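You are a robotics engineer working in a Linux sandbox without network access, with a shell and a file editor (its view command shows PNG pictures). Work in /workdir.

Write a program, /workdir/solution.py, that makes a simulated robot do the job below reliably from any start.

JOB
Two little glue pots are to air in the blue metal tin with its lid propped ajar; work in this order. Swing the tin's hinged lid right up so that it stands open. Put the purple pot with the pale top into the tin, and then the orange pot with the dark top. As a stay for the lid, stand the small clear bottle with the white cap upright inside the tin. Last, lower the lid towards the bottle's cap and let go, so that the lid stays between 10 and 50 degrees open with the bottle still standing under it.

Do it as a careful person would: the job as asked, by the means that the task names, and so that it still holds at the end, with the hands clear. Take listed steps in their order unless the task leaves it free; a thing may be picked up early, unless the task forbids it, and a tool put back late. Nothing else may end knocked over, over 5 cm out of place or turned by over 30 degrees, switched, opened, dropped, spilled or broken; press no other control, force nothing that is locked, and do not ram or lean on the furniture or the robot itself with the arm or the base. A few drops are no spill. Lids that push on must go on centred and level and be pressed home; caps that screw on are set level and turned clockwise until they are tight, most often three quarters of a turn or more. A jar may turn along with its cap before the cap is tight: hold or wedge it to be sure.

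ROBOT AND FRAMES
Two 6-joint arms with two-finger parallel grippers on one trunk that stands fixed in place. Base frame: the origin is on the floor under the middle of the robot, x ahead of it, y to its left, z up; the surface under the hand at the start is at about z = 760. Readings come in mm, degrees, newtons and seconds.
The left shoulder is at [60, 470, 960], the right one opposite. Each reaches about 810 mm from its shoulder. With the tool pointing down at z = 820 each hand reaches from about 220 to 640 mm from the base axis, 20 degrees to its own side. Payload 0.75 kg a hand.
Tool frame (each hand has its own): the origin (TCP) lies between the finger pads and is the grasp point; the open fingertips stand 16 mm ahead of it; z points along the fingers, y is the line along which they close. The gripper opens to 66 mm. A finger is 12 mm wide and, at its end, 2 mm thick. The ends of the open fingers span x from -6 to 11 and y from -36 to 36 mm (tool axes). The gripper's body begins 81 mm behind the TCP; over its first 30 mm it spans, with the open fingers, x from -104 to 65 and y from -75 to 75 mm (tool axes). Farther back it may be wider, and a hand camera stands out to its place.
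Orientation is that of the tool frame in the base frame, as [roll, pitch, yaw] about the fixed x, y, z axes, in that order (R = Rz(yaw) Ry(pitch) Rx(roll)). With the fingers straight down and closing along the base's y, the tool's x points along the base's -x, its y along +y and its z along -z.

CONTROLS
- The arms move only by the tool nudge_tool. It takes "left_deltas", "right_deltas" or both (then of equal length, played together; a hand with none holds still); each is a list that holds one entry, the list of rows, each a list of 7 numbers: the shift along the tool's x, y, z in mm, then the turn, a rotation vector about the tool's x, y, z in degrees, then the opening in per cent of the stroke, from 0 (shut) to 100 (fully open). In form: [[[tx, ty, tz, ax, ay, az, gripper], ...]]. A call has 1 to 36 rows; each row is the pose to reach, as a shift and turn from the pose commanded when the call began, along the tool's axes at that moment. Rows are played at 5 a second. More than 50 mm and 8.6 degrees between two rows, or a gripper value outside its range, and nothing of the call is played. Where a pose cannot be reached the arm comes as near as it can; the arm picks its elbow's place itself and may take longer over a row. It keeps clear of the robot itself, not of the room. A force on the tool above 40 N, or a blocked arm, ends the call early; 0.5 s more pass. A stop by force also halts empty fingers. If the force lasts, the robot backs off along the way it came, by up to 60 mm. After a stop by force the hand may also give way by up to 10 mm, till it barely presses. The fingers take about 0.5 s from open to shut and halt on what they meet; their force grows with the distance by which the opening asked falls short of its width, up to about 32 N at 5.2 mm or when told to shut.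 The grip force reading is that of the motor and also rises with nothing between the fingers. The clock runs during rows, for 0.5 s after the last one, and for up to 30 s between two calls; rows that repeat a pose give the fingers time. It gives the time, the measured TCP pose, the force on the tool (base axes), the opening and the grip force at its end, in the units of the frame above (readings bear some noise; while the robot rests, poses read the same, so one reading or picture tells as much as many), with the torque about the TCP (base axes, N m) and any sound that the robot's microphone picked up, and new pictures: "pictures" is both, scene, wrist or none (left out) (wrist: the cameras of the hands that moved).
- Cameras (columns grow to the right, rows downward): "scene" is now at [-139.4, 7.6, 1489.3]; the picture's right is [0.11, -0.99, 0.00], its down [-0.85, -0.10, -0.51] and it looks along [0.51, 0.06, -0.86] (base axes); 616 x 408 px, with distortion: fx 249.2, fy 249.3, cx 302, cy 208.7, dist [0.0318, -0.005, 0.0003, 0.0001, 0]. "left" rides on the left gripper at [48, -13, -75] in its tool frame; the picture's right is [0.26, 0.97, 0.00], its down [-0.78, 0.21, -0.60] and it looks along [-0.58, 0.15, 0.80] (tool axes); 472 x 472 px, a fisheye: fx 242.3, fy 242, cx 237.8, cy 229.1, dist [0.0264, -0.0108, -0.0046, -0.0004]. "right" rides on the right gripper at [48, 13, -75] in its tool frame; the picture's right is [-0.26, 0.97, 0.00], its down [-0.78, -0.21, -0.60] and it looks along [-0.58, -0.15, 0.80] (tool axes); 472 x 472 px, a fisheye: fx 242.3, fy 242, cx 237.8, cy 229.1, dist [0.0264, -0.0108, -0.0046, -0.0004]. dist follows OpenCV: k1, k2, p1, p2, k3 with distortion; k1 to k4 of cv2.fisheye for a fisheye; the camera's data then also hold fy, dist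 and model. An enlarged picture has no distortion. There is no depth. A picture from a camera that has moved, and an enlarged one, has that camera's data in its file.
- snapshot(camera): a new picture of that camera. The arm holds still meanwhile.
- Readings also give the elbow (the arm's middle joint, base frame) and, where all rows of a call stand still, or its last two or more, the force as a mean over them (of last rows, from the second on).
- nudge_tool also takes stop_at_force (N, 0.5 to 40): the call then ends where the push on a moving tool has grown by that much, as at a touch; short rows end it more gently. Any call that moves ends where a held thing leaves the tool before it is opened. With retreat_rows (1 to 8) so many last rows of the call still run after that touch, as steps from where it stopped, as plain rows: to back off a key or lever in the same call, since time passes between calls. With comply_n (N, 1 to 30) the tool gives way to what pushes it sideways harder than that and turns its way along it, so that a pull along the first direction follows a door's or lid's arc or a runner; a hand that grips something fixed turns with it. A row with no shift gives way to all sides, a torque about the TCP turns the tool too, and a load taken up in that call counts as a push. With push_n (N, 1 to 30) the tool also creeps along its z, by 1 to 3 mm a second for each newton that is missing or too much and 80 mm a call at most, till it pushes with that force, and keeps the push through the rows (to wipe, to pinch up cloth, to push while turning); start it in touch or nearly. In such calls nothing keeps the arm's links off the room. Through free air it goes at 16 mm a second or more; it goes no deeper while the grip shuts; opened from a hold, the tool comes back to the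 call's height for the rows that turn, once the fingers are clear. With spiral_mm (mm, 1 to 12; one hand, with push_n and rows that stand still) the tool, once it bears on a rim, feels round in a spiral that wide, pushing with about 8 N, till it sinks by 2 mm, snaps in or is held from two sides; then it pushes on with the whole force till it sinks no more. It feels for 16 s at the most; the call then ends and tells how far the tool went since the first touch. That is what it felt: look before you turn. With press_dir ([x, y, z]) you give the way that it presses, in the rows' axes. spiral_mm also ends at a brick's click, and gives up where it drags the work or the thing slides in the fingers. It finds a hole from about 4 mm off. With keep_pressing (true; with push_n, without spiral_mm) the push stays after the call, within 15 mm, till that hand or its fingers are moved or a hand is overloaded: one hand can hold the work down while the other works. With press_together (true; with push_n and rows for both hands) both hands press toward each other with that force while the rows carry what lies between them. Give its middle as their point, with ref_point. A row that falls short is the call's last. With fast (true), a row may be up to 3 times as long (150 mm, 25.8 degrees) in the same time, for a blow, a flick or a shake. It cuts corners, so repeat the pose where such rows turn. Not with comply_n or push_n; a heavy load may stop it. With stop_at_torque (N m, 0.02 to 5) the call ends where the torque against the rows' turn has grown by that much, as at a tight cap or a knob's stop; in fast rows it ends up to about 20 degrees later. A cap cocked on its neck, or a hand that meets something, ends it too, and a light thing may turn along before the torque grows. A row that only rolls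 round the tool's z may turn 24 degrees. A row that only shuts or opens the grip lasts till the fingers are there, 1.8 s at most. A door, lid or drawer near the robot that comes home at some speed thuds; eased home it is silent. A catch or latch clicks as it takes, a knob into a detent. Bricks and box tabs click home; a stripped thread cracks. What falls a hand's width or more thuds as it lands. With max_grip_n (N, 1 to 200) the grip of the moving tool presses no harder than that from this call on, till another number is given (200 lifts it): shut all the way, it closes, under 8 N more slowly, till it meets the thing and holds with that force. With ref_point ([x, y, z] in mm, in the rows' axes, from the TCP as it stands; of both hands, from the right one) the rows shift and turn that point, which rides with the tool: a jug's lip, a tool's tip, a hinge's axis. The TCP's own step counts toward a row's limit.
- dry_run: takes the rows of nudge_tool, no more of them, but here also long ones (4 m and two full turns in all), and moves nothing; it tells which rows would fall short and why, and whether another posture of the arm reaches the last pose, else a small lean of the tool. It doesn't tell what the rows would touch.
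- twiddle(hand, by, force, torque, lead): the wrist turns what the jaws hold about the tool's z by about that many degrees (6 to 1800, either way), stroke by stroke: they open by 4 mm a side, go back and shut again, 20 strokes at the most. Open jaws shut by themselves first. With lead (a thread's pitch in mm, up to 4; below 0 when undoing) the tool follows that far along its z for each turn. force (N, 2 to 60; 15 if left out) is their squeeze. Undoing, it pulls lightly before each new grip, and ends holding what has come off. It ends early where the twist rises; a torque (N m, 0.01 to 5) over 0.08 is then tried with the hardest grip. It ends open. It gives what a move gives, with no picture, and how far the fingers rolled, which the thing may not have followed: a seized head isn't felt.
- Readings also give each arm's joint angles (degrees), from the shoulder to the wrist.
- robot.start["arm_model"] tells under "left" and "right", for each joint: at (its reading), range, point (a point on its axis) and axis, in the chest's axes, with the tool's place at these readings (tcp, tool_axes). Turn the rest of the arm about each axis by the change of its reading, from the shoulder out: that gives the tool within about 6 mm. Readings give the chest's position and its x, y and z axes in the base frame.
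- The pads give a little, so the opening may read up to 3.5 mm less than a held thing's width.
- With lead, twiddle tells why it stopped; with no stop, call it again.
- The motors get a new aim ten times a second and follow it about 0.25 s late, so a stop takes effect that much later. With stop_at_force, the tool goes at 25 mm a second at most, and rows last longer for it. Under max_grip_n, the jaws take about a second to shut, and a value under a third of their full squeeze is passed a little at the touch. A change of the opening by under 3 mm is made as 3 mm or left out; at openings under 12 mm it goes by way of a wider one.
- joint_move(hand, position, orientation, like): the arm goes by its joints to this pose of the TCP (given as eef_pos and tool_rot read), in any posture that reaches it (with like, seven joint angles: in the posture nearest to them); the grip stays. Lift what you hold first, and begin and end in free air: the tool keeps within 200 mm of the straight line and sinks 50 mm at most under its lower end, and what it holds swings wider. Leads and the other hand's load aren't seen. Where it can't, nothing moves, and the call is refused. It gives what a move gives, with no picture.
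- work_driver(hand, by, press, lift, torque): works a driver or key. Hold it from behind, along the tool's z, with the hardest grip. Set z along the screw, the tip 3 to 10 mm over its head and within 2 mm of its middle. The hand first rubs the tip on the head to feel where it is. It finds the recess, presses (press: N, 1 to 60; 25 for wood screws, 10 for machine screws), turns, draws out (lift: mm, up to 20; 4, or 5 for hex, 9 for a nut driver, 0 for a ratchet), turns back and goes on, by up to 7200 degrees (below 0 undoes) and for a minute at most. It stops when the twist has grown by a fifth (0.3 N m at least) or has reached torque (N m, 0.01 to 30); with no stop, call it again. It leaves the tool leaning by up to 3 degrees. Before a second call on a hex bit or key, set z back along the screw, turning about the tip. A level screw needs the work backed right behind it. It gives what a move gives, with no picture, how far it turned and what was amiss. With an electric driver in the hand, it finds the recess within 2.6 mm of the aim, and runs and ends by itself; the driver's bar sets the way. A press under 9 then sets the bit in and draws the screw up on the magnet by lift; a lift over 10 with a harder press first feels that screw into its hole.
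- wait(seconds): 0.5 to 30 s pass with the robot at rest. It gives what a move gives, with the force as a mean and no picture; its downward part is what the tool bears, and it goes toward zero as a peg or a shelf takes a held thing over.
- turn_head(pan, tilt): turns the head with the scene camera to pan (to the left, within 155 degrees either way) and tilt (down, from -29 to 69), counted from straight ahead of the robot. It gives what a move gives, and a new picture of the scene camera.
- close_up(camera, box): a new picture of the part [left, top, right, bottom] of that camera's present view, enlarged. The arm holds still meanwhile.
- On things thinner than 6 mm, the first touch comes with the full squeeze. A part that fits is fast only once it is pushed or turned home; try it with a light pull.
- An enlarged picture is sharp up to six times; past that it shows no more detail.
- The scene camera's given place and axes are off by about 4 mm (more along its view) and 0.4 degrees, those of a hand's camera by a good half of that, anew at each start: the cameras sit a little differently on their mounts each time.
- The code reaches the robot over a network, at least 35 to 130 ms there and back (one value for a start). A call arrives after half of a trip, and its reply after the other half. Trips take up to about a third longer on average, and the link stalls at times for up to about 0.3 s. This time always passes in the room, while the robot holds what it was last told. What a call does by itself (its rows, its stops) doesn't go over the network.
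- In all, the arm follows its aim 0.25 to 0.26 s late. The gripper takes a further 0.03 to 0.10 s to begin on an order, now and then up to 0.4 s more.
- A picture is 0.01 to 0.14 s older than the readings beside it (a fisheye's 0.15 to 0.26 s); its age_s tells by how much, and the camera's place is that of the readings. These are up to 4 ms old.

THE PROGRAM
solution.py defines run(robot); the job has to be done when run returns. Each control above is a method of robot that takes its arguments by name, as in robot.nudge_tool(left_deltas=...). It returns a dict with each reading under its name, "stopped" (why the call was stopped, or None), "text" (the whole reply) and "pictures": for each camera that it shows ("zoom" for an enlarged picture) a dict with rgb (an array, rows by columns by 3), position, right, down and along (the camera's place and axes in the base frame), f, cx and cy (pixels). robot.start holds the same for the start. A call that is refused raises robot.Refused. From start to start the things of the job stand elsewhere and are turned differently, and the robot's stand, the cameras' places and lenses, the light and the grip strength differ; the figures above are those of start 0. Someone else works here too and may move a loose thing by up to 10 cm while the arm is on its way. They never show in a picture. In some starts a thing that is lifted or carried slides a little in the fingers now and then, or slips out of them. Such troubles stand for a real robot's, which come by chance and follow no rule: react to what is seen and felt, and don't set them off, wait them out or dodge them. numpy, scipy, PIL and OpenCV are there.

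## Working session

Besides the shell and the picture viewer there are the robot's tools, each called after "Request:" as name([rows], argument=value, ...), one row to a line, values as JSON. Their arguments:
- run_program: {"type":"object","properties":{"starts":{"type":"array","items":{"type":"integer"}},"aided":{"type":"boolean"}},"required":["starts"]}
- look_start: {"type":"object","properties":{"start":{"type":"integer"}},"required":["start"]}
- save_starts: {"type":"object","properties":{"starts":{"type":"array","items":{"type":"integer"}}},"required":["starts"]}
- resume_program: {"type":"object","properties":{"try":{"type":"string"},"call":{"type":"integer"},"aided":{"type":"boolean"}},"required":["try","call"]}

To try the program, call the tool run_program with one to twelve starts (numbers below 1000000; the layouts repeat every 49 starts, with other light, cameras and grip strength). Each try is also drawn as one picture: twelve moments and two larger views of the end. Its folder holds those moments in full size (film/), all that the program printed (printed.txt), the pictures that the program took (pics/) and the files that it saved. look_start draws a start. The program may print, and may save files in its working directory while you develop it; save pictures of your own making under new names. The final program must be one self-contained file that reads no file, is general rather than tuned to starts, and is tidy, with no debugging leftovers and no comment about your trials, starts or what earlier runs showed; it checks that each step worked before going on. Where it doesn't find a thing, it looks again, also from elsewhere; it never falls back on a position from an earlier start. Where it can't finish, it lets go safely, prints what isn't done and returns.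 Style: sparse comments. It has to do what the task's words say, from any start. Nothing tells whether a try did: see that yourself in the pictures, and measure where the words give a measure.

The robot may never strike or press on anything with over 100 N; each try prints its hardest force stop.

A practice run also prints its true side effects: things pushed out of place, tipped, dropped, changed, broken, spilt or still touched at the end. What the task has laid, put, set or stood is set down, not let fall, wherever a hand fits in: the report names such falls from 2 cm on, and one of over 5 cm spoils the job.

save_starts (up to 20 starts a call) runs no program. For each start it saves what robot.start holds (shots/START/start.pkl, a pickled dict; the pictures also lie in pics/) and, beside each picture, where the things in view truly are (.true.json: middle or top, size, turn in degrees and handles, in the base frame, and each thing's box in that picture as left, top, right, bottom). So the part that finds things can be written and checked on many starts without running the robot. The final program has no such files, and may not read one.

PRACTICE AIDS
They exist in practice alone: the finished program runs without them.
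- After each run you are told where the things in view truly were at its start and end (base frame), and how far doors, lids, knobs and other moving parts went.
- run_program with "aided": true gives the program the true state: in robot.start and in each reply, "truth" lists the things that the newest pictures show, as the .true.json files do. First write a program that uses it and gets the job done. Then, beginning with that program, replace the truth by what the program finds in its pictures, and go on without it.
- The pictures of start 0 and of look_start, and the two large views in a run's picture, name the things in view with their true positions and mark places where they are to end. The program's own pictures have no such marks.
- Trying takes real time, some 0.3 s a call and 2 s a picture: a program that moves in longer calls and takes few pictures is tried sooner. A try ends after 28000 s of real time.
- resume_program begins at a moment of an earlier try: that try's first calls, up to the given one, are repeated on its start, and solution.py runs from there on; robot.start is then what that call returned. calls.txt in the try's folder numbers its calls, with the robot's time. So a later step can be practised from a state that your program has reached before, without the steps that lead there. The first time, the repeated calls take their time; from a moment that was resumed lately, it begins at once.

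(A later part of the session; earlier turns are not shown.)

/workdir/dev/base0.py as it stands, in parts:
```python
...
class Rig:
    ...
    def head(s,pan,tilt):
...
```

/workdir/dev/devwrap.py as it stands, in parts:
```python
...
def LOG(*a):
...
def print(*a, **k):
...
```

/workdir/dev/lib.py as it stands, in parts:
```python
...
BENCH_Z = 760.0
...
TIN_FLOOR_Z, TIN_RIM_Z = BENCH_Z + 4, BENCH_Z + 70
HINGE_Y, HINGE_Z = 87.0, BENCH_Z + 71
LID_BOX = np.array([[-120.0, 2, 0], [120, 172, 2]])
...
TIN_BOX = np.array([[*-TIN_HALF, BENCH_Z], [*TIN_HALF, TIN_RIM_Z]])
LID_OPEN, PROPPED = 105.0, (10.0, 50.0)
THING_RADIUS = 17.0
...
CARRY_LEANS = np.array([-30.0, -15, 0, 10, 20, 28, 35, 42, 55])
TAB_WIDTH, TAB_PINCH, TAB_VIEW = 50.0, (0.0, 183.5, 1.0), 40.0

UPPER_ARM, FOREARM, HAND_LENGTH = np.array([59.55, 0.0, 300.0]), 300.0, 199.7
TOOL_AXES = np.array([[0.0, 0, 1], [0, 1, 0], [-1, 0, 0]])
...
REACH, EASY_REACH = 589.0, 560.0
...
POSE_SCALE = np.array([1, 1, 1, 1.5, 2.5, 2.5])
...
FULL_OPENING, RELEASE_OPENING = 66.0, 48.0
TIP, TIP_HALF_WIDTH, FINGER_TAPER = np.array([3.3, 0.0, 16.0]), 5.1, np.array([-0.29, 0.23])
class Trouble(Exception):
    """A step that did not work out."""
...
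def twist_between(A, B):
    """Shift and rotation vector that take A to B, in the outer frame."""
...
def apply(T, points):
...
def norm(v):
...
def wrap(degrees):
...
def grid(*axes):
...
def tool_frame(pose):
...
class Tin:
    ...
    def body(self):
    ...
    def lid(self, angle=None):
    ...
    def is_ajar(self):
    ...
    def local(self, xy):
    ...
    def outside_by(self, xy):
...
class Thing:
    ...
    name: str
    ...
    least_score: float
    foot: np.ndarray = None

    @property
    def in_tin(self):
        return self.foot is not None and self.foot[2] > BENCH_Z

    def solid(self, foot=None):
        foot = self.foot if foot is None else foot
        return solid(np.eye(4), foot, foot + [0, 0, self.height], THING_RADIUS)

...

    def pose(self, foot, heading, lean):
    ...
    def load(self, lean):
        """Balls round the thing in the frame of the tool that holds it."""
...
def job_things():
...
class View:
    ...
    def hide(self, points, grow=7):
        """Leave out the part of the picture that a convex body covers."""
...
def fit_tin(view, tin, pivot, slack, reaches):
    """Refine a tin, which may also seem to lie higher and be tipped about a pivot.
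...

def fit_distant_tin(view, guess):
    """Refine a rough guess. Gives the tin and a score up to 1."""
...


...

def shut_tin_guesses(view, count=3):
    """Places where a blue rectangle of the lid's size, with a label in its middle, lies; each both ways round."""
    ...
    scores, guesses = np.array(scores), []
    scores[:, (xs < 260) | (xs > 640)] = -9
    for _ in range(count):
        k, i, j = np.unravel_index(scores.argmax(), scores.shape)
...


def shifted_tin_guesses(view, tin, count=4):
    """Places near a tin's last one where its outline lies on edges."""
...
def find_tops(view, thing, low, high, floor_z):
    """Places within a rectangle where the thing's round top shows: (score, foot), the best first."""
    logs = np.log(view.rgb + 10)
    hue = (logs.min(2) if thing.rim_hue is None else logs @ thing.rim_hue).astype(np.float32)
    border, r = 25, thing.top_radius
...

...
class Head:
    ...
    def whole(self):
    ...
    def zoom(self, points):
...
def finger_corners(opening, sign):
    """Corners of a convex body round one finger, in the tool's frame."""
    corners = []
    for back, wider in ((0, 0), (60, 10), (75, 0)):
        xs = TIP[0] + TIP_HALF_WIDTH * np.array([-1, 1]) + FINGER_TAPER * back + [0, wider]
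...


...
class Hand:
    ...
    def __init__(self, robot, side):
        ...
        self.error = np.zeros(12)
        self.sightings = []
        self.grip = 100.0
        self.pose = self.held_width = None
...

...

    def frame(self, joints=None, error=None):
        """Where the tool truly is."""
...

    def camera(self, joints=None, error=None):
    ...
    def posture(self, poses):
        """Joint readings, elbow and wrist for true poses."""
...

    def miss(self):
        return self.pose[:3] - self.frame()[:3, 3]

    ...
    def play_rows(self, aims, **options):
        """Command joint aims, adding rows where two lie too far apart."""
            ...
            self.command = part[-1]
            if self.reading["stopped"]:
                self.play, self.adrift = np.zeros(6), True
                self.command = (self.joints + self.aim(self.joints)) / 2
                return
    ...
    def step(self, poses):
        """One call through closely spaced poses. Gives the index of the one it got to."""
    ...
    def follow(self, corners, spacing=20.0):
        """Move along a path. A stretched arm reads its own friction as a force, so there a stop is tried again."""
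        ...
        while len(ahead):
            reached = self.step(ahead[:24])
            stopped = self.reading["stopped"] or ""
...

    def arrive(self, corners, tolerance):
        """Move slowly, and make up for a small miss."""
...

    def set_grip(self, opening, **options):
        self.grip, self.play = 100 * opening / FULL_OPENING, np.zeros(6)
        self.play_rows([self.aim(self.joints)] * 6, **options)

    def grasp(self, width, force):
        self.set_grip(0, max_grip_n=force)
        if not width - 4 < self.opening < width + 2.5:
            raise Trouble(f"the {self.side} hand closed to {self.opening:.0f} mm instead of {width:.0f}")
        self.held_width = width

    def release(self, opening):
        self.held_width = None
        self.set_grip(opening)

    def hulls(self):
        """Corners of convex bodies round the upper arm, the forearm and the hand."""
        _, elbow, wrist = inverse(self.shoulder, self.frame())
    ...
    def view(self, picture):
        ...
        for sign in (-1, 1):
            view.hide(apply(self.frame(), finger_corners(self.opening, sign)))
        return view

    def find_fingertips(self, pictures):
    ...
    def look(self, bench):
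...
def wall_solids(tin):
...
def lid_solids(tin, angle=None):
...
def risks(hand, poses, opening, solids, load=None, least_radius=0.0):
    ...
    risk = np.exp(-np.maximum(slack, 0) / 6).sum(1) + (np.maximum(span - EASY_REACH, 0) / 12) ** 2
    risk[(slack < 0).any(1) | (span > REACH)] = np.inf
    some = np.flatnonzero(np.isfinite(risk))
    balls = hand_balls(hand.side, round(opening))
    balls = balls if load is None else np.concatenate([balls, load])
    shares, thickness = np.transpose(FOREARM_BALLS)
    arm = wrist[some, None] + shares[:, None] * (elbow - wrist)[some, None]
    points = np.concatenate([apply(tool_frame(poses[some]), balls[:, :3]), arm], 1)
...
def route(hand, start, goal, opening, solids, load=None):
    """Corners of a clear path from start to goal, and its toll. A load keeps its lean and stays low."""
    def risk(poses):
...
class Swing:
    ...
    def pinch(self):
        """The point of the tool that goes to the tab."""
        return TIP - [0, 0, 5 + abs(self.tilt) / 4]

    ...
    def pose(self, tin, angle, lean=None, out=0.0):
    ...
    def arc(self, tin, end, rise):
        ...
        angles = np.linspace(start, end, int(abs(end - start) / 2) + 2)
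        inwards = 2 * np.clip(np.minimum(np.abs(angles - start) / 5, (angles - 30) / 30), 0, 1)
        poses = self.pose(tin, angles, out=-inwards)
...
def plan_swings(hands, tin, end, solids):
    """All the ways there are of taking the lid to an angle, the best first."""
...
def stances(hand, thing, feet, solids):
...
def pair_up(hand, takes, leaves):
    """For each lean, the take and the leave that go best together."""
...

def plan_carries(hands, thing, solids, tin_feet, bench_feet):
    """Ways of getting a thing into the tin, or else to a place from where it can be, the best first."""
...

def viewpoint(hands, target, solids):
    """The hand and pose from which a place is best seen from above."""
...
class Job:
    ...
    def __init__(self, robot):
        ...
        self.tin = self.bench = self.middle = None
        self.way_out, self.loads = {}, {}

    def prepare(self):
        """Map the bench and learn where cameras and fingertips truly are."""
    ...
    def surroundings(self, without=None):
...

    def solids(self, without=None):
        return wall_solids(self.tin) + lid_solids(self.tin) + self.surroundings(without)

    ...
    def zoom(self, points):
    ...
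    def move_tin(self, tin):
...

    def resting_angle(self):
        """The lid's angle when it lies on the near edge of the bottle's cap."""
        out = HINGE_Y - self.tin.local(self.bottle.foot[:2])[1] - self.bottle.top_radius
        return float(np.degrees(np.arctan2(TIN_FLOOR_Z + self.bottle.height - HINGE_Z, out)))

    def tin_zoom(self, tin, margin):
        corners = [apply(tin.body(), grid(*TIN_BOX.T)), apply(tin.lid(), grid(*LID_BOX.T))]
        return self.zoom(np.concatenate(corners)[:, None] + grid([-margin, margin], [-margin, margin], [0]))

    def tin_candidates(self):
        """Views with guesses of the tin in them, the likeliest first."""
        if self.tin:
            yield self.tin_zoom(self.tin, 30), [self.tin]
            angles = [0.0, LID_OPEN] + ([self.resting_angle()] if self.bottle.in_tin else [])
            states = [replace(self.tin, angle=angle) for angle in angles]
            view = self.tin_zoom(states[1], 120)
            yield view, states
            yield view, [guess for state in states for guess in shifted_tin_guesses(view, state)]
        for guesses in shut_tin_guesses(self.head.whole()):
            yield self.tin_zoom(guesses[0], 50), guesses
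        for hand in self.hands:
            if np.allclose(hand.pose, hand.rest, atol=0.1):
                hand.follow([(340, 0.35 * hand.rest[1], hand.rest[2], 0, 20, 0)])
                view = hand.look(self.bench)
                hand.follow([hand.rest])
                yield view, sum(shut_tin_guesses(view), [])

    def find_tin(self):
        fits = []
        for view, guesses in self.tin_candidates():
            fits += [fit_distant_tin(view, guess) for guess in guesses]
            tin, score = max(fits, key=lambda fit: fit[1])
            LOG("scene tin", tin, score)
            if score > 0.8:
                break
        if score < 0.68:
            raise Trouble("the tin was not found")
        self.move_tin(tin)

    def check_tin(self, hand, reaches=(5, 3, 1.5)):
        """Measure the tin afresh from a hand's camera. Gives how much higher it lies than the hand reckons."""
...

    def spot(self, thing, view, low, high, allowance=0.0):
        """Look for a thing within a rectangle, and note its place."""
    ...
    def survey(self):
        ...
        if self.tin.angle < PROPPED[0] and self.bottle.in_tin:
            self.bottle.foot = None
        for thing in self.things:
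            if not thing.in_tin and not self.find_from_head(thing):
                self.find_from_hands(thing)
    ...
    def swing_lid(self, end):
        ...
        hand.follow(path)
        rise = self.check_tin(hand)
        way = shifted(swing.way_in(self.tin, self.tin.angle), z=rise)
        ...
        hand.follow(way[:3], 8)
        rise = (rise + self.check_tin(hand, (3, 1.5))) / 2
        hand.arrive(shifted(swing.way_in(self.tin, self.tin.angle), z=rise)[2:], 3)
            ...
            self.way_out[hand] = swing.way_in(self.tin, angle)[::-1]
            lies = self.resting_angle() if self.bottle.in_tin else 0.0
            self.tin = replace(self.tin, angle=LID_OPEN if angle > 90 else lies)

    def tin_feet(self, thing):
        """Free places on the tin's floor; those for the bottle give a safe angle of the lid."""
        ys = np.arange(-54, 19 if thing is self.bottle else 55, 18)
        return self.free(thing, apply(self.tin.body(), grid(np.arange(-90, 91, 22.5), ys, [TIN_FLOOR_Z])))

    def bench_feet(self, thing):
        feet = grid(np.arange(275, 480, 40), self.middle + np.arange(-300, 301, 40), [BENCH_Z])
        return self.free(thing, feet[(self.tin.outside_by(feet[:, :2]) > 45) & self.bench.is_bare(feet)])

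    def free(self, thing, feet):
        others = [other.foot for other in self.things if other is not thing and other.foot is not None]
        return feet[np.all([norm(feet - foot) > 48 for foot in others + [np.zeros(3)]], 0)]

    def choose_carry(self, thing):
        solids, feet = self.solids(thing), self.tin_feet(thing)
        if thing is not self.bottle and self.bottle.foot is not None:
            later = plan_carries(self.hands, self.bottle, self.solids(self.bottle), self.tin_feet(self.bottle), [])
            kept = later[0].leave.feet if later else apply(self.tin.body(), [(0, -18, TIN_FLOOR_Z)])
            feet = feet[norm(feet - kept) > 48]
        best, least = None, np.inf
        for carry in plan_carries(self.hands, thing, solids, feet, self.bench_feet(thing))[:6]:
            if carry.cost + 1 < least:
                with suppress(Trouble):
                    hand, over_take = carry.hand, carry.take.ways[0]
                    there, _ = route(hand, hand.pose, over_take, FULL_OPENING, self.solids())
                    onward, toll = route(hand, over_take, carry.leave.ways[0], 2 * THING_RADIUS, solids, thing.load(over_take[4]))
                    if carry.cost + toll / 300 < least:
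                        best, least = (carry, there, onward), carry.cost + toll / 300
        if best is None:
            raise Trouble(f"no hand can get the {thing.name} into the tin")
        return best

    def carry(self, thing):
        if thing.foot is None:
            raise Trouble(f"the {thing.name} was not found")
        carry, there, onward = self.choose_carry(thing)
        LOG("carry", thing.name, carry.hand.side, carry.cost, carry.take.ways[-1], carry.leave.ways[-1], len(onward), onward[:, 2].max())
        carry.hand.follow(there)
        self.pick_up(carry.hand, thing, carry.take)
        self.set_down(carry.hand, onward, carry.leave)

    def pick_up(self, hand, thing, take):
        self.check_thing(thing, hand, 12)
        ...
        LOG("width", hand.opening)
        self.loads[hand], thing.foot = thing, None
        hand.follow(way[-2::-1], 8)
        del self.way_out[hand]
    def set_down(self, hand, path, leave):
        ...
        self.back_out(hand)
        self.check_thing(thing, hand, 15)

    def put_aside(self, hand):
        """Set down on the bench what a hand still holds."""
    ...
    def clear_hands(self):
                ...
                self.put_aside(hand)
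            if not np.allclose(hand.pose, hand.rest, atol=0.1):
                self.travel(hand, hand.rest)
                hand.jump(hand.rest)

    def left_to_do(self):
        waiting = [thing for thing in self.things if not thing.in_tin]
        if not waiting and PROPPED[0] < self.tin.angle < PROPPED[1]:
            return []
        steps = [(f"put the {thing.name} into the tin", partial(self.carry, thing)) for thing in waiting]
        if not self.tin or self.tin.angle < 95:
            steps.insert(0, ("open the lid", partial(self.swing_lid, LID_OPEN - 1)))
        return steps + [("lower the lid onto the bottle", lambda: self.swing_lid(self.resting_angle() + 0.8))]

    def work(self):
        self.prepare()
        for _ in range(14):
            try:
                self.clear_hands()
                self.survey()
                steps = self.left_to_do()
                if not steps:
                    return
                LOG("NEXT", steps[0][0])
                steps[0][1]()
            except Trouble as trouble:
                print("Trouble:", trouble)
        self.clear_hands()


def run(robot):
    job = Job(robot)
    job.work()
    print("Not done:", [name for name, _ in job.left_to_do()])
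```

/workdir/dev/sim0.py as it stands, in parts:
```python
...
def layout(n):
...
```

```bash
cd /workdir/dev && python - <<'E'
def sub(f,pairs):
    s=open(f).read()
    for a,b in pairs:
        assert s.count(a)==1,(f,a,s.count(a))
        s=s.replace(a,b)
    open(f,'w').write(s)
def between(f,a,b):
    s=open(f).read(); i=s.index(a); return s[i:s.index(b,i)]
open('ed.py','w').write('''def sub(f,pairs):
    s=open(f).read()
    for a,b in pairs:
        assert s.count(a)==1,(f,a,s.count(a))
        s=s.replace(a,b)
    open(f,'w').write(s)
def between(f,a,b):
    s=open(f).read(); i=s.index(a); return s[i:s.index(b,i)] if b else s[i:]
''')
sub('p1_geom.py',[("(0.0, 183.5, 1.0)","(0.0, 183.0, 1.0)"),
("    foot: np.ndarray = None\n","    foot: np.ndarray = None\n    placed: bool = False\n")])
sub('p2_view.py',[("def fit_distant_tin(view, guess):",'''def fit_near_tin(view, guess, pivot):
    slack, fits = [2, 2, 0.5, 0.4 if guess.is_ajar() else 0.01, 0.8, 0.2, 0.2], []
    for reaches in (5, 3, 1.5, 1.5), (3, 1.5), (9, 5, 3, 1.5), (7, 4, 2, 1.5):
        tin, rise, shares = fit_tin(view, guess, pivot, slack, reaches)
        fits.append((shares.get("all", 0), tin, rise))
        if fits[-1][0] > 0.92:
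            break
    return max(fits, key=lambda fit: fit[0])


def fit_distant_tin(view, guess):'''),
("    scores[:, (xs < 260) | (xs > 640)] = -9\n","    scores[:, ~is_tin_place(grid(xs, ys)).reshape(len(xs), -1)] = -9\n"),
("def shut_tin_guesses(",'''def is_tin_place(xy):
    return (np.abs(np.subtract(xy, [450, 0])) < [190, 440]).all(-1)


def shut_tin_guesses('''),
("""    logs = np.log(view.rgb + 10)
""","""    if (high <= low).any():
        return []
    logs = np.log(view.rgb + 10)
""")])
sub('p3_robot.py',[
("    for back, wider in ((0, 0), (60, 10), (75, 0)):","    for back, wider in ((0, 0), (60, 10), (75, 0)):"),
("        self.sightings = []\n","        self.sightings, self.bad_poses = [], []\n"),
("""    def frame(self, joints=None""",'''    @property
    def cut_short(self):
        """Why the last move ended early, if it did."""
        return self.reading["stopped"] or "out of reach" * ("out of reach" in self.reading["text"])

    def frame(self, joints=None'''),
("""            if self.reading["stopped"]:
                self.play, self.adrift""","""            if self.cut_short:
                self.play, self.adrift"""),
("""        if self.reading["stopped"]:
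            return norm(twist_between(self.frame(), tool_frame(poses)) * [1, 1, 1, 3, 3, 3]).argmin()
""","""        if self.cut_short:
            return norm(twist_between(self.frame(), tool_frame(poses)) * [1, 1, 1, 3, 3, 3]).argmin()
"""),
(between('p3_robot.py',"            reached = self.step(ahead[:24])","    def arrive"),
'''            leeway, reached = 40 if self.adrift else 20, self.step(ahead[:6 if self.adrift else 24])
            self.pose, ahead = ahead[reached], ahead[reached + (not self.cut_short):]
            stops += bool(self.cut_short)
            if self.held_width and (self.opening < self.held_width - 6 or "left the tool" in self.cut_short):
                self.held_width = None
                raise Trouble(f"the {self.side} hand has lost its hold")
            stretched = norm(self.posture(self.pose)[2] - self.shoulder) > EASY_REACH
            if stops > 3 * stretched or norm(self.miss()) > leeway:
                self.adrift = True
                raise Trouble(f"the {self.side} hand is held back")

'''),
(between('p3_robot.py',"    def set_grip","    def release"),
'''    def set_grip(self, opening, **options):
        """Move the jaws and wait till they are there or press on something."""
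        self.grip, self.play = 100 * opening / FULL_OPENING, np.zeros(6)
        aim = self.aim(self.joints)
        for _ in range(3):
            self.play_rows([aim] * 6, **options)
            if abs(self.opening - opening) < 3.5 or self.reading[self.side + "_gripper_force"] > 5 or self.cut_short:
                break

    def grasp(self, width, force):
        self.set_grip(0, max_grip_n=force)
        if not width - 4 < self.opening < width + 2.5:
            raise Trouble(f"the {self.side} hand closed to {self.opening:.0f} mm instead of {width:.0f}")
        self.held_width = width

'''),
("""            view.hide(apply(self.frame(), finger_corners(self.opening, sign)))
""","""            view.hide(apply(self.frame(), finger_corners(self.opening, sign)))
            view.hide(apply(self.frame(), grid([-25, 35], sign * (self.opening / 2 + np.array([0, 45])), [-40, -65])))
""")])
sub('p4_plan.py',[
("""    risk[(slack < 0).any(1) | (span > REACH)] = np.inf
""","""    risk[(slack < 0).any(1) | (span > REACH)] = np.inf
    for bad in hand.bad_poses:
        gap = poses - bad
        gap[:, 3] = wrap(gap[:, 3])
        risk += 2 * np.exp(-(norm(gap * POSE_SCALE / [3, 3, 3, 1, 1, 1]) / 25) ** 2)
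"""),
("        return TIP - [0, 0, 5 + abs(self.tilt) / 4]","        return TIP - [0, 0, PINCH_DEPTH]"),
("        inwards = 2 * np.clip(","        inwards = INWARDS * np.clip("),
(between('p4_plan.py',"def plan_carries","def viewpoint"),'''def plan_carries(hands, thing, solids, feet):
    """Ways of taking a thing to one of these places, the best first."""
    carries = [carry for hand in hands
               for carry in pair_up(hand, stances(hand, thing, thing.foot[None], solids), stances(hand, thing, feet, solids))]
    return sorted(carries, key=lambda carry: carry.cost)


def plan_relays(hands, thing, solids, later_solids, bench_feet, tin_feet):
    """Ways of moving a thing to where it can be fetched from later. The costs include that second carry."""
    takes = {hand: stances(hand, thing, thing.foot[None], solids) for hand in hands}
    leaves = {hand: stances(hand, thing, tin_feet, later_solids) for hand in hands}
    relays = []
    for foot in bench_feet:
        stops = {hand: stances(hand, thing, foot[None], later_solids) for hand in hands}
        onward = [carry.cost for hand in hands for carry in pair_up(hand, stops[hand], leaves[hand])]
        if onward:
            extra = min(onward) + 3 + norm(foot - thing.foot) / 200
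            relays += [replace(c, cost=c.cost + extra) for hand in hands for c in pair_up(hand, takes[hand], stops[hand])]
    return relays


''')])
sub('p1_geom.py',[("UPPER_ARM, FOREARM","PINCH_DEPTH, INWARDS = 4.5, 1.0\n\nUPPER_ARM, FOREARM")])
f='p5_job.py'
sub(f,[
("""    def solids(self, without=None):
        return wall_solids(self.tin) + lid_solids(self.tin) + self.surroundings(without)""",
"""    def solids(self, without=None, angle=None):
        return wall_solids(self.tin) + lid_solids(self.tin, angle) + self.surroundings(without)"""),
(between(f,"    def resting_angle","    def spot"),'''    def resting_angle(self):
        """The angle of the lowered lid: shut, or lying on the near edge of the bottle's cap."""
        if not self.bottle.in_tin:
            return 0.0
        out = HINGE_Y - self.tin.local(self.bottle.foot[:2])[1] - self.bottle.top_radius
        return float(np.degrees(np.arctan2(TIN_FLOOR_Z + self.bottle.height - HINGE_Z, out)))

    def tin_zoom(self, states, margin):
        corners = [apply(states[0].body(), grid(*TIN_BOX.T))] + [apply(tin.lid(), grid(*LID_BOX.T)) for tin in states]
        return self.zoom(np.concatenate(corners)[:, None] + grid([-margin, margin], [-margin, margin], [0]))

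    def tin_candidates(self):
        """Views with guesses of the tin in them, the likeliest first."""
        def guesses(view):
            if not self.tin:
                return sum(shut_tin_guesses(view), [])
            return states + [guess for state in states[:3] for guess in shifted_tin_guesses(view, state)]

        if self.tin:
            angles = dict.fromkeys([self.tin.angle, self.resting_angle(), LID_OPEN, 0.0, 91.0, 78.0, 65.0])
            states = [replace(self.tin, angle=angle) for angle in angles]
            yield self.tin_zoom(states, 30), states
            view = self.tin_zoom(states, 120)
            yield view, guesses(view)
        for pair in shut_tin_guesses(self.head.whole()):
            yield self.tin_zoom(pair, 50), pair
        for hand in self.hands:
            if hand.is_resting():
                hand.follow([(340, 0.35 * hand.rest[1], hand.rest[2] + 40, 0, 20, 0)])
                view = hand.look(self.bench)
                hand.follow([hand.rest])
                yield view, guesses(view)

    def find_tin(self):
        best, most = None, 0.0
        for round, (view, guesses) in enumerate(self.tin_candidates()):
            for guess in guesses:
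                tin, score = fit_distant_tin(view, guess)
                if self.tin:
                    change = norm(np.subtract(astuple(tin), astuple(self.tin)))
                    score += 0.06 * (change < 8) - (norm(self.tin.local([tin.x, tin.y])) > 180)
                if score > most and is_tin_place([tin.x, tin.y]):
                    best, most = tin, score
            LOG("scene tin", best, most)
            if most > (0.85 if round == 0 else 0.8):
                break
        if most < 0.72:
            raise Trouble("the tin was not found")
        self.move_tin(best)

    def check_tin(self, hand):
        """Measure the tin afresh from a hand's camera. Gives how much higher it lies than the hand reckons."""
        view = hand.look(self.bench)
        if hand in self.loads:
            balls = self.loads[hand].load(hand.pose[4])
            view.hide(apply(hand.frame(), (balls[:, None, :3] + 0.7 * balls[:, None, 3:] * grid(*[[-1, 1]] * 3)).reshape(-1, 3)))
        share, tin, rise = fit_near_tin(view, self.tin, hand.frame()[:3, 3])
        LOG("wrist tin", tin, rise, f"all={share:.2f}")
        if share < 0.55:
            raise Trouble("the tin is not where it was")
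        self.move_tin(tin)
        return rise

'''),
("""            self.bottle.foot = None
        for thing in self.things:
            if not thing.in_tin and not""","""            self.bottle.foot, self.bottle.placed = None, False
        for thing in self.things:
            if not thing.placed and not"""),
("self.check_tin(hand, (3, 1.5))","self.check_tin(hand)"),
("""            lies = self.resting_angle() if self.bottle.in_tin else 0.0
            self.tin = replace(self.tin, angle=LID_OPEN if angle > 90 else lies)
""","""            self.tin = replace(self.tin, angle=LID_OPEN if angle > 100 else angle if angle > 65 else self.resting_angle())
"""),
(between(f,"    def tin_feet","    def pick_up"),'''    def tin_feet(self, thing):
        """Free places on the tin's floor; those for the bottle give a safe angle of the lid."""
        ys = np.arange(-54, 19 if thing is self.bottle else 55, 18)
        return self.free(thing, apply(self.tin.body(), grid(np.arange(-90, 91, 22.5), ys, [TIN_FLOOR_Z])), 48)

    def bench_feet(self, thing):
        feet = grid(np.arange(275, 480, 40), self.middle + np.arange(-300, 301, 40), [BENCH_Z])
        by_tab = norm((feet - apply(self.tin.lid(0), [TAB_PINCH]))[:, :2]) < 70 + thing.height * (self.tin.angle < 90)
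        return self.free(thing, feet[(self.tin.outside_by(feet[:, :2]) > 45) & self.bench.is_bare(feet) & ~by_tab], 70)

    def free(self, thing, feet, gap):
        others = [other.foot for other in self.things if other is not thing and other.foot is not None]
        return feet[np.all([norm(feet - foot) > gap for foot in others + [np.zeros(3)]], 0)]

    def carries(self, thing):
        """Ways of getting a thing into the open tin, if need be by way of the bench, the best first."""
        solids, feet = self.solids(thing, LID_OPEN), self.tin_feet(thing)
        if thing is not self.bottle and self.bottle.foot is not None:
            later = plan_carries(self.hands, self.bottle, self.solids(self.bottle, LID_OPEN), self.tin_feet(self.bottle))
            kept = later[0].leave.feet if later else apply(self.tin.body(), [(0, -18, TIN_FLOOR_Z)])
            feet = feet[norm(feet - kept) > 48]
        carries = plan_carries(self.hands, thing, solids, feet)
        if not carries or carries[0].cost > 9:
            carries += plan_relays(self.hands, thing, self.solids(thing), solids, self.bench_feet(thing), feet)
        return sorted(carries, key=lambda carry: carry.cost)

    def carry(self, thing, carries):
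        """Make the best of these carries that has clear ways."""
        best, least = None, np.inf
        for carry in carries[:8]:
            if carry.cost + 1 < least:
                with suppress(Trouble):
                    hand, over_take = carry.hand, carry.take.ways[0]
                    there, _ = route(hand, hand.pose, over_take, FULL_OPENING, self.solids())
                    onward, toll = route(hand, over_take, carry.leave.ways[0], 2 * THING_RADIUS, self.solids(thing), thing.load(over_take[4]))
                    if carry.cost + toll / 300 < least:
                        best, least = (carry, there, onward), carry.cost + toll / 300
        if best is None:
            raise Trouble(f"no hand can move the {thing.name}")
        carry, there, onward = best
        LOG("carry", thing.name, carry.hand.side, carry.cost, carry.take.ways[-1], carry.leave.ways[-1], len(onward), onward[:, 2].max())
        carry.hand.follow(there)
        self.pick_up(carry.hand, thing, carry.take)
        self.set_down(carry.hand, onward, carry.leave)

    def put_in(self, thing):
        if thing.foot is None:
            raise Trouble(f"the {thing.name} was not found")
        self.carry(thing, self.carries(thing))

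    def open_lid(self):
        """Swing the lid up; but first move what would then be hard to reach."""
        for thing in self.things:
            if thing.foot is not None and not thing.in_tin and thing not in self.moved_aside:
                carries = self.carries(thing)
                if carries and carries[0].leave.feet[2] == BENCH_Z:
                    self.moved_aside.append(thing)
                    return self.carry(thing, [carry for carry in carries if carry.leave.feet[2] == BENCH_Z])
        self.swing_lid(LID_OPEN - 1)

'''),
("        self.way_out, self.loads = {}, {}\n","        self.way_out, self.loads, self.moved_aside = {}, {}, []\n"),
("        self.loads[hand], thing.foot = thing, None\n","        self.loads[hand], thing.foot, thing.placed = thing, None, False\n"),
("""        self.check_thing(thing, hand, 15)
""","""        self.check_thing(thing, hand, 15)
        thing.placed = thing.in_tin
"""),
("            if not np.allclose(hand.pose, hand.rest, atol=0.1):\n                self.travel","            if not hand.is_resting():\n                self.travel"),
(between(f,"    def left_to_do","def run"),'''    def left_to_do(self):
        waiting = [thing for thing in self.things if not thing.placed]
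        if not waiting and PROPPED[0] < self.tin.angle < PROPPED[1]:
            return []
        steps = [(f"put the {thing.name} into the tin", partial(self.put_in, thing)) for thing in waiting]
        if not self.tin or (self.tin.angle < 95 and (waiting or self.tin.angle < 65)):
            steps.insert(0, ("open the lid", self.open_lid))
        return steps + [("lower the lid onto the bottle", lambda: self.swing_lid(self.resting_angle() + 0.8))]

    def work(self):
        self.prepare()
        for _ in range(18):
            try:
                self.clear_hands()
                self.survey()
                steps = self.left_to_do()
                if not steps:
                    return
                LOG("NEXT", steps[0][0])
                steps[0][1]()
            except Trouble as trouble:
                print("Trouble:", trouble)
                for hand in self.hands:
                    hand.bad_poses += [hand.pose] * (not hand.is_resting())
        self.clear_hands()


''')])
sub('p3_robot.py',[("    def miss(self):","    def is_resting(self):\n        return np.allclose(tool_frame(self.pose), tool_frame(self.rest), atol=0.01)\n\n    def miss(self):")])
E
./mk.sh; python -m pyflakes lib.py | grep -v LOG
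cat > t19.py <<'E'
from sim0 import *
import lib; lib.LOG=lambda *a:None
class J(Job):
    def __init__(s,n):
        s.hands,s.tin,P=layout(n); s.things=job_things(); s.bottle=s.things[-1]; s.middle=s.tin.y
        for t,k in zip(s.things,('purple','orange','bottle')): t.foot=np.r_[P[k],760.]
        for h in s.hands: h.pose=h.rest
        class B:
            def is_bare(_,p): return p[:,1]>-470
        s.bench=B()
if __name__=='__main__':
  for n in map(int,sys.argv[1:]):
    j=J(n); out=[]; t0=time.time()
    sw=lambda:'%.1f'%min([s.cost for s in plan_swings(j.hands,j.tin,104,j.surroundings())],default=99)
    s0=sw()
    for t in j.things:
        c=j.carries(t)
        if c and c[0].leave.feet[2]==760: out.append(f'early {t.name[0]} {c[0].cost:.1f}{c[0].hand.side[0]} {t.foot[:2]}->{c[0].leave.feet[:2]}'); t.foot=c[0].leave.feet
    if out: out.append(f'swing {s0}->{sw()}')
    j.tin.angle=105.
    for t in j.things:
        c=j.carries(t)
        out.append(f'{c[0].cost:.1f}{c[0].hand.side[0]}{"" if c[0].leave.feet[2]>760 else "R"}' if c else 'NONE'); t.foot=c[0].leave.feet
    print(n,int(j.tin.yaw),*out,'t%.0f'%(time.time()-t0),flush=True)
E
(timeout 560 python t19.py 4 8 10 14 20 48 16 38 30 > /tmp/a.txt & timeout 560 python t19.py 15 39 7 23 43 45 1 17 19 > /tmp/b.txt; wait); cat /tmp/a.txt /tmp/b.txt | sed 's/  */ /g'
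```

```text
4 11 early b 5.8l [410. 148.]->[395. 303.] swing 1.5->1.5 4.3r 6.5r 1.7l t8
8 136 8.0r 13.1r 1.3l t10
10 162 12.8r 17.9rR 1.3l t14
14 -171 early p 12.4r [ 462. -234.]->[ 315. -395.] swing 1.5->1.5 2.6r 4.1r 2.8l t9
20 -116 4.4r 13.8r 0.7l t14
48 19 5.0l 13.9rR 0.3l t14
16 24 early b 5.7l [397. 148.]->[275. 116.] swing 0.7->0.7 3.1r 5.5r 1.7r t11
38 57 early b 6.1l [389. 90.]->[275. 93.] swing 0.8->0.8 3.1r 4.3r 1.8r t13
30 36 3.9r 4.2r 8.2r t7
15 28 early b 8.2l [408. 114.]->[275. 121.] swing 0.9->0.9 3.1r 4.3r 3.5r t11
39 98 early o 10.4r [ 322. -197.]->[ 315. -396.] swing 1.2->1.2 5.5r 4.2r 5.3l t10
7 -12 early b 5.5l [382. 131.]->[395. 273.] swing 0.8->0.8 3.2r 7.6r 1.2l t12
23 -10 early b 5.3l [384. 130.]->[395. 276.] swing 0.8->0.8 3.3r 7.6r 1.0l t11
43 18 early b 5.9l [421. 130.]->[275. 112.] swing 0.7->0.7 3.4r 4.2r 1.8r t12
45 63 early b 5.3l [408. 111.]->[275. 74.] swing 1.2->1.2 3.5r 5.3r 1.0r t11
1 5 4.0r 4.4r 8.5l t8
17 56 3.2r 4.3r 7.6l t6
19 13 3.3r 5.7r 8.1l t7
python3.13: No module named pyflakes
```

```bash
cd /workdir/dev && ls && wc -l p*.py && cat dev.sh mk.sh devwrap.py
```

```text
a1.py
a2.py
a3.py
a4.py
a5.py
a6.py
base0.py
data.py
dev.sh
devwrap.py
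e1.py
e2.py
e3.py
e4.py
e5.py
e6.py
e7.py
ed.py
f1.py
f2.py
f3.py
f4.py
f5.py
f6.py
kin0.py
lib.py
mk.sh
mkset.py
old_p5_v1.txt
p1_geom.py
p2_view.py
p3_robot.py
p4_plan.py
p5_job.py
plot.py
reg0.py
replay.py
sets
show.py
sim0.py
sl.py
sw.py
sw2.py
t1.py
t10.py
t11.py
t12.py
t13.py
t14.py
t15.py
t16.py
t17.py
t18.py
t19.py
t2.py
t3.py
t4.py
t5.py
t6.py
t7.py
t8.py
t9.py
v1.py
v2.py
  237 p1_geom.py
  403 p2_view.py
  266 p3_robot.py
  308 p4_plan.py
  371 p5_job.py
   17 plot.py
 1602 total
#!/bin/bash
# dev.sh [RUN NCALLS [extra.py]]
cd /workdir/dev; ./mk.sh; cat lib.py devwrap.py > ../solution.py
if [ -n "$1" ]; then echo "REPLAY = ('$1', $2)" >> ../solution.py; fi
if [ -n "$3" ]; then cat $3 >> ../solution.py; fi
python -m pyflakes ../solution.py 2>/dev/null; python -m py_compile ../solution.py
#!/bin/bash
# mk.sh: concatenate parts into lib.py (for offline use)
cd /workdir/dev; cat p[0-9]_*.py > lib.py


import pickle as _pickle, traceback as _tb
np.set_printoptions(precision=1, suppress=True, linewidth=200)
_real_run = run
_out = open('log.txt', 'w')
_rec = None
REPLAY = None
def _f(v):
    if isinstance(v, (float, np.floating)): return f'{v:.2f}'
    if isinstance(v, dict): return ' '.join(f'{k}={x:.2f}' for k, x in sorted(v.items()))
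    if isinstance(v, Tin): return f'Tin({v.x:.1f},{v.y:.1f},{v.yaw:.1f},{v.angle:.1f})'
    return str(v).replace('\n', '')
def LOG(*a):
    print(len(_rec.log), *map(_f, a), file=_out, flush=True)
_print = print
def print(*a, **k):
    _print(*a, **k)
    if 'file' not in k: _print(len(_rec.log), '>>', *a, file=_out, flush=True)
class _Rec:
    def __init__(s, robot):
        s._r = robot; s.start = robot.start; s.Refused = robot.Refused; s.log = []; s.last = None; s.old = []
        if REPLAY:
            s.start, s.old = _pickle.load(open(f'/workdir/runs/{REPLAY[0]}/log.pkl', 'rb')); s.old = s.old[:REPLAY[1]]
    def __getattr__(s, name):
        f = getattr(s._r, name)
        def call(**k):
            if len(s.log) < len(s.old):
                assert s.old[len(s.log)][0] == name, (len(s.log), name, s.old[len(s.log)][0])
                _, k, r = s.old[len(s.log)]
            else: r = f(**k)
            s.log.append((name, k, r))
            extra = [l for l in r.get('text', '').split('\n') if not l.startswith(('left_', 'right_', 'time_s', 'chest', 'head ')) and 'stops so far' not in l and 'times;' not in l and 'joints allow' not in l and 'taken' not in l and l.strip()]
            if extra: LOG('  #', name, extra)
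            for t in r.get('truth') or []:
                if t['name'] in ('cash tin', 'cash tin lid', 'uv glue pot', 'frame glue pot', 'alcohol bottle'):
                    s.last = s.last or {}
                    v = (t.get('now'),) if t['name'] == 'cash tin lid' else (t['centre'], t['yaw'] if t['name'] == 'cash tin' else '', t.get('tilt'))
                    if s.last.get(t['name']) != v: LOG('  T', t['name'], *v)
                    s.last[t['name']] = v
            return r
        return call
def run(robot):
    global _rec
    _rec = _Rec(robot)
    try:
        _real_run(_rec)
    except Exception:
        _tb.print_exc(); _tb.print_exc(file=_out)
    _out.flush()
    _pickle.dump((robot.start, _rec.log), open('log.pkl', 'wb'))
```

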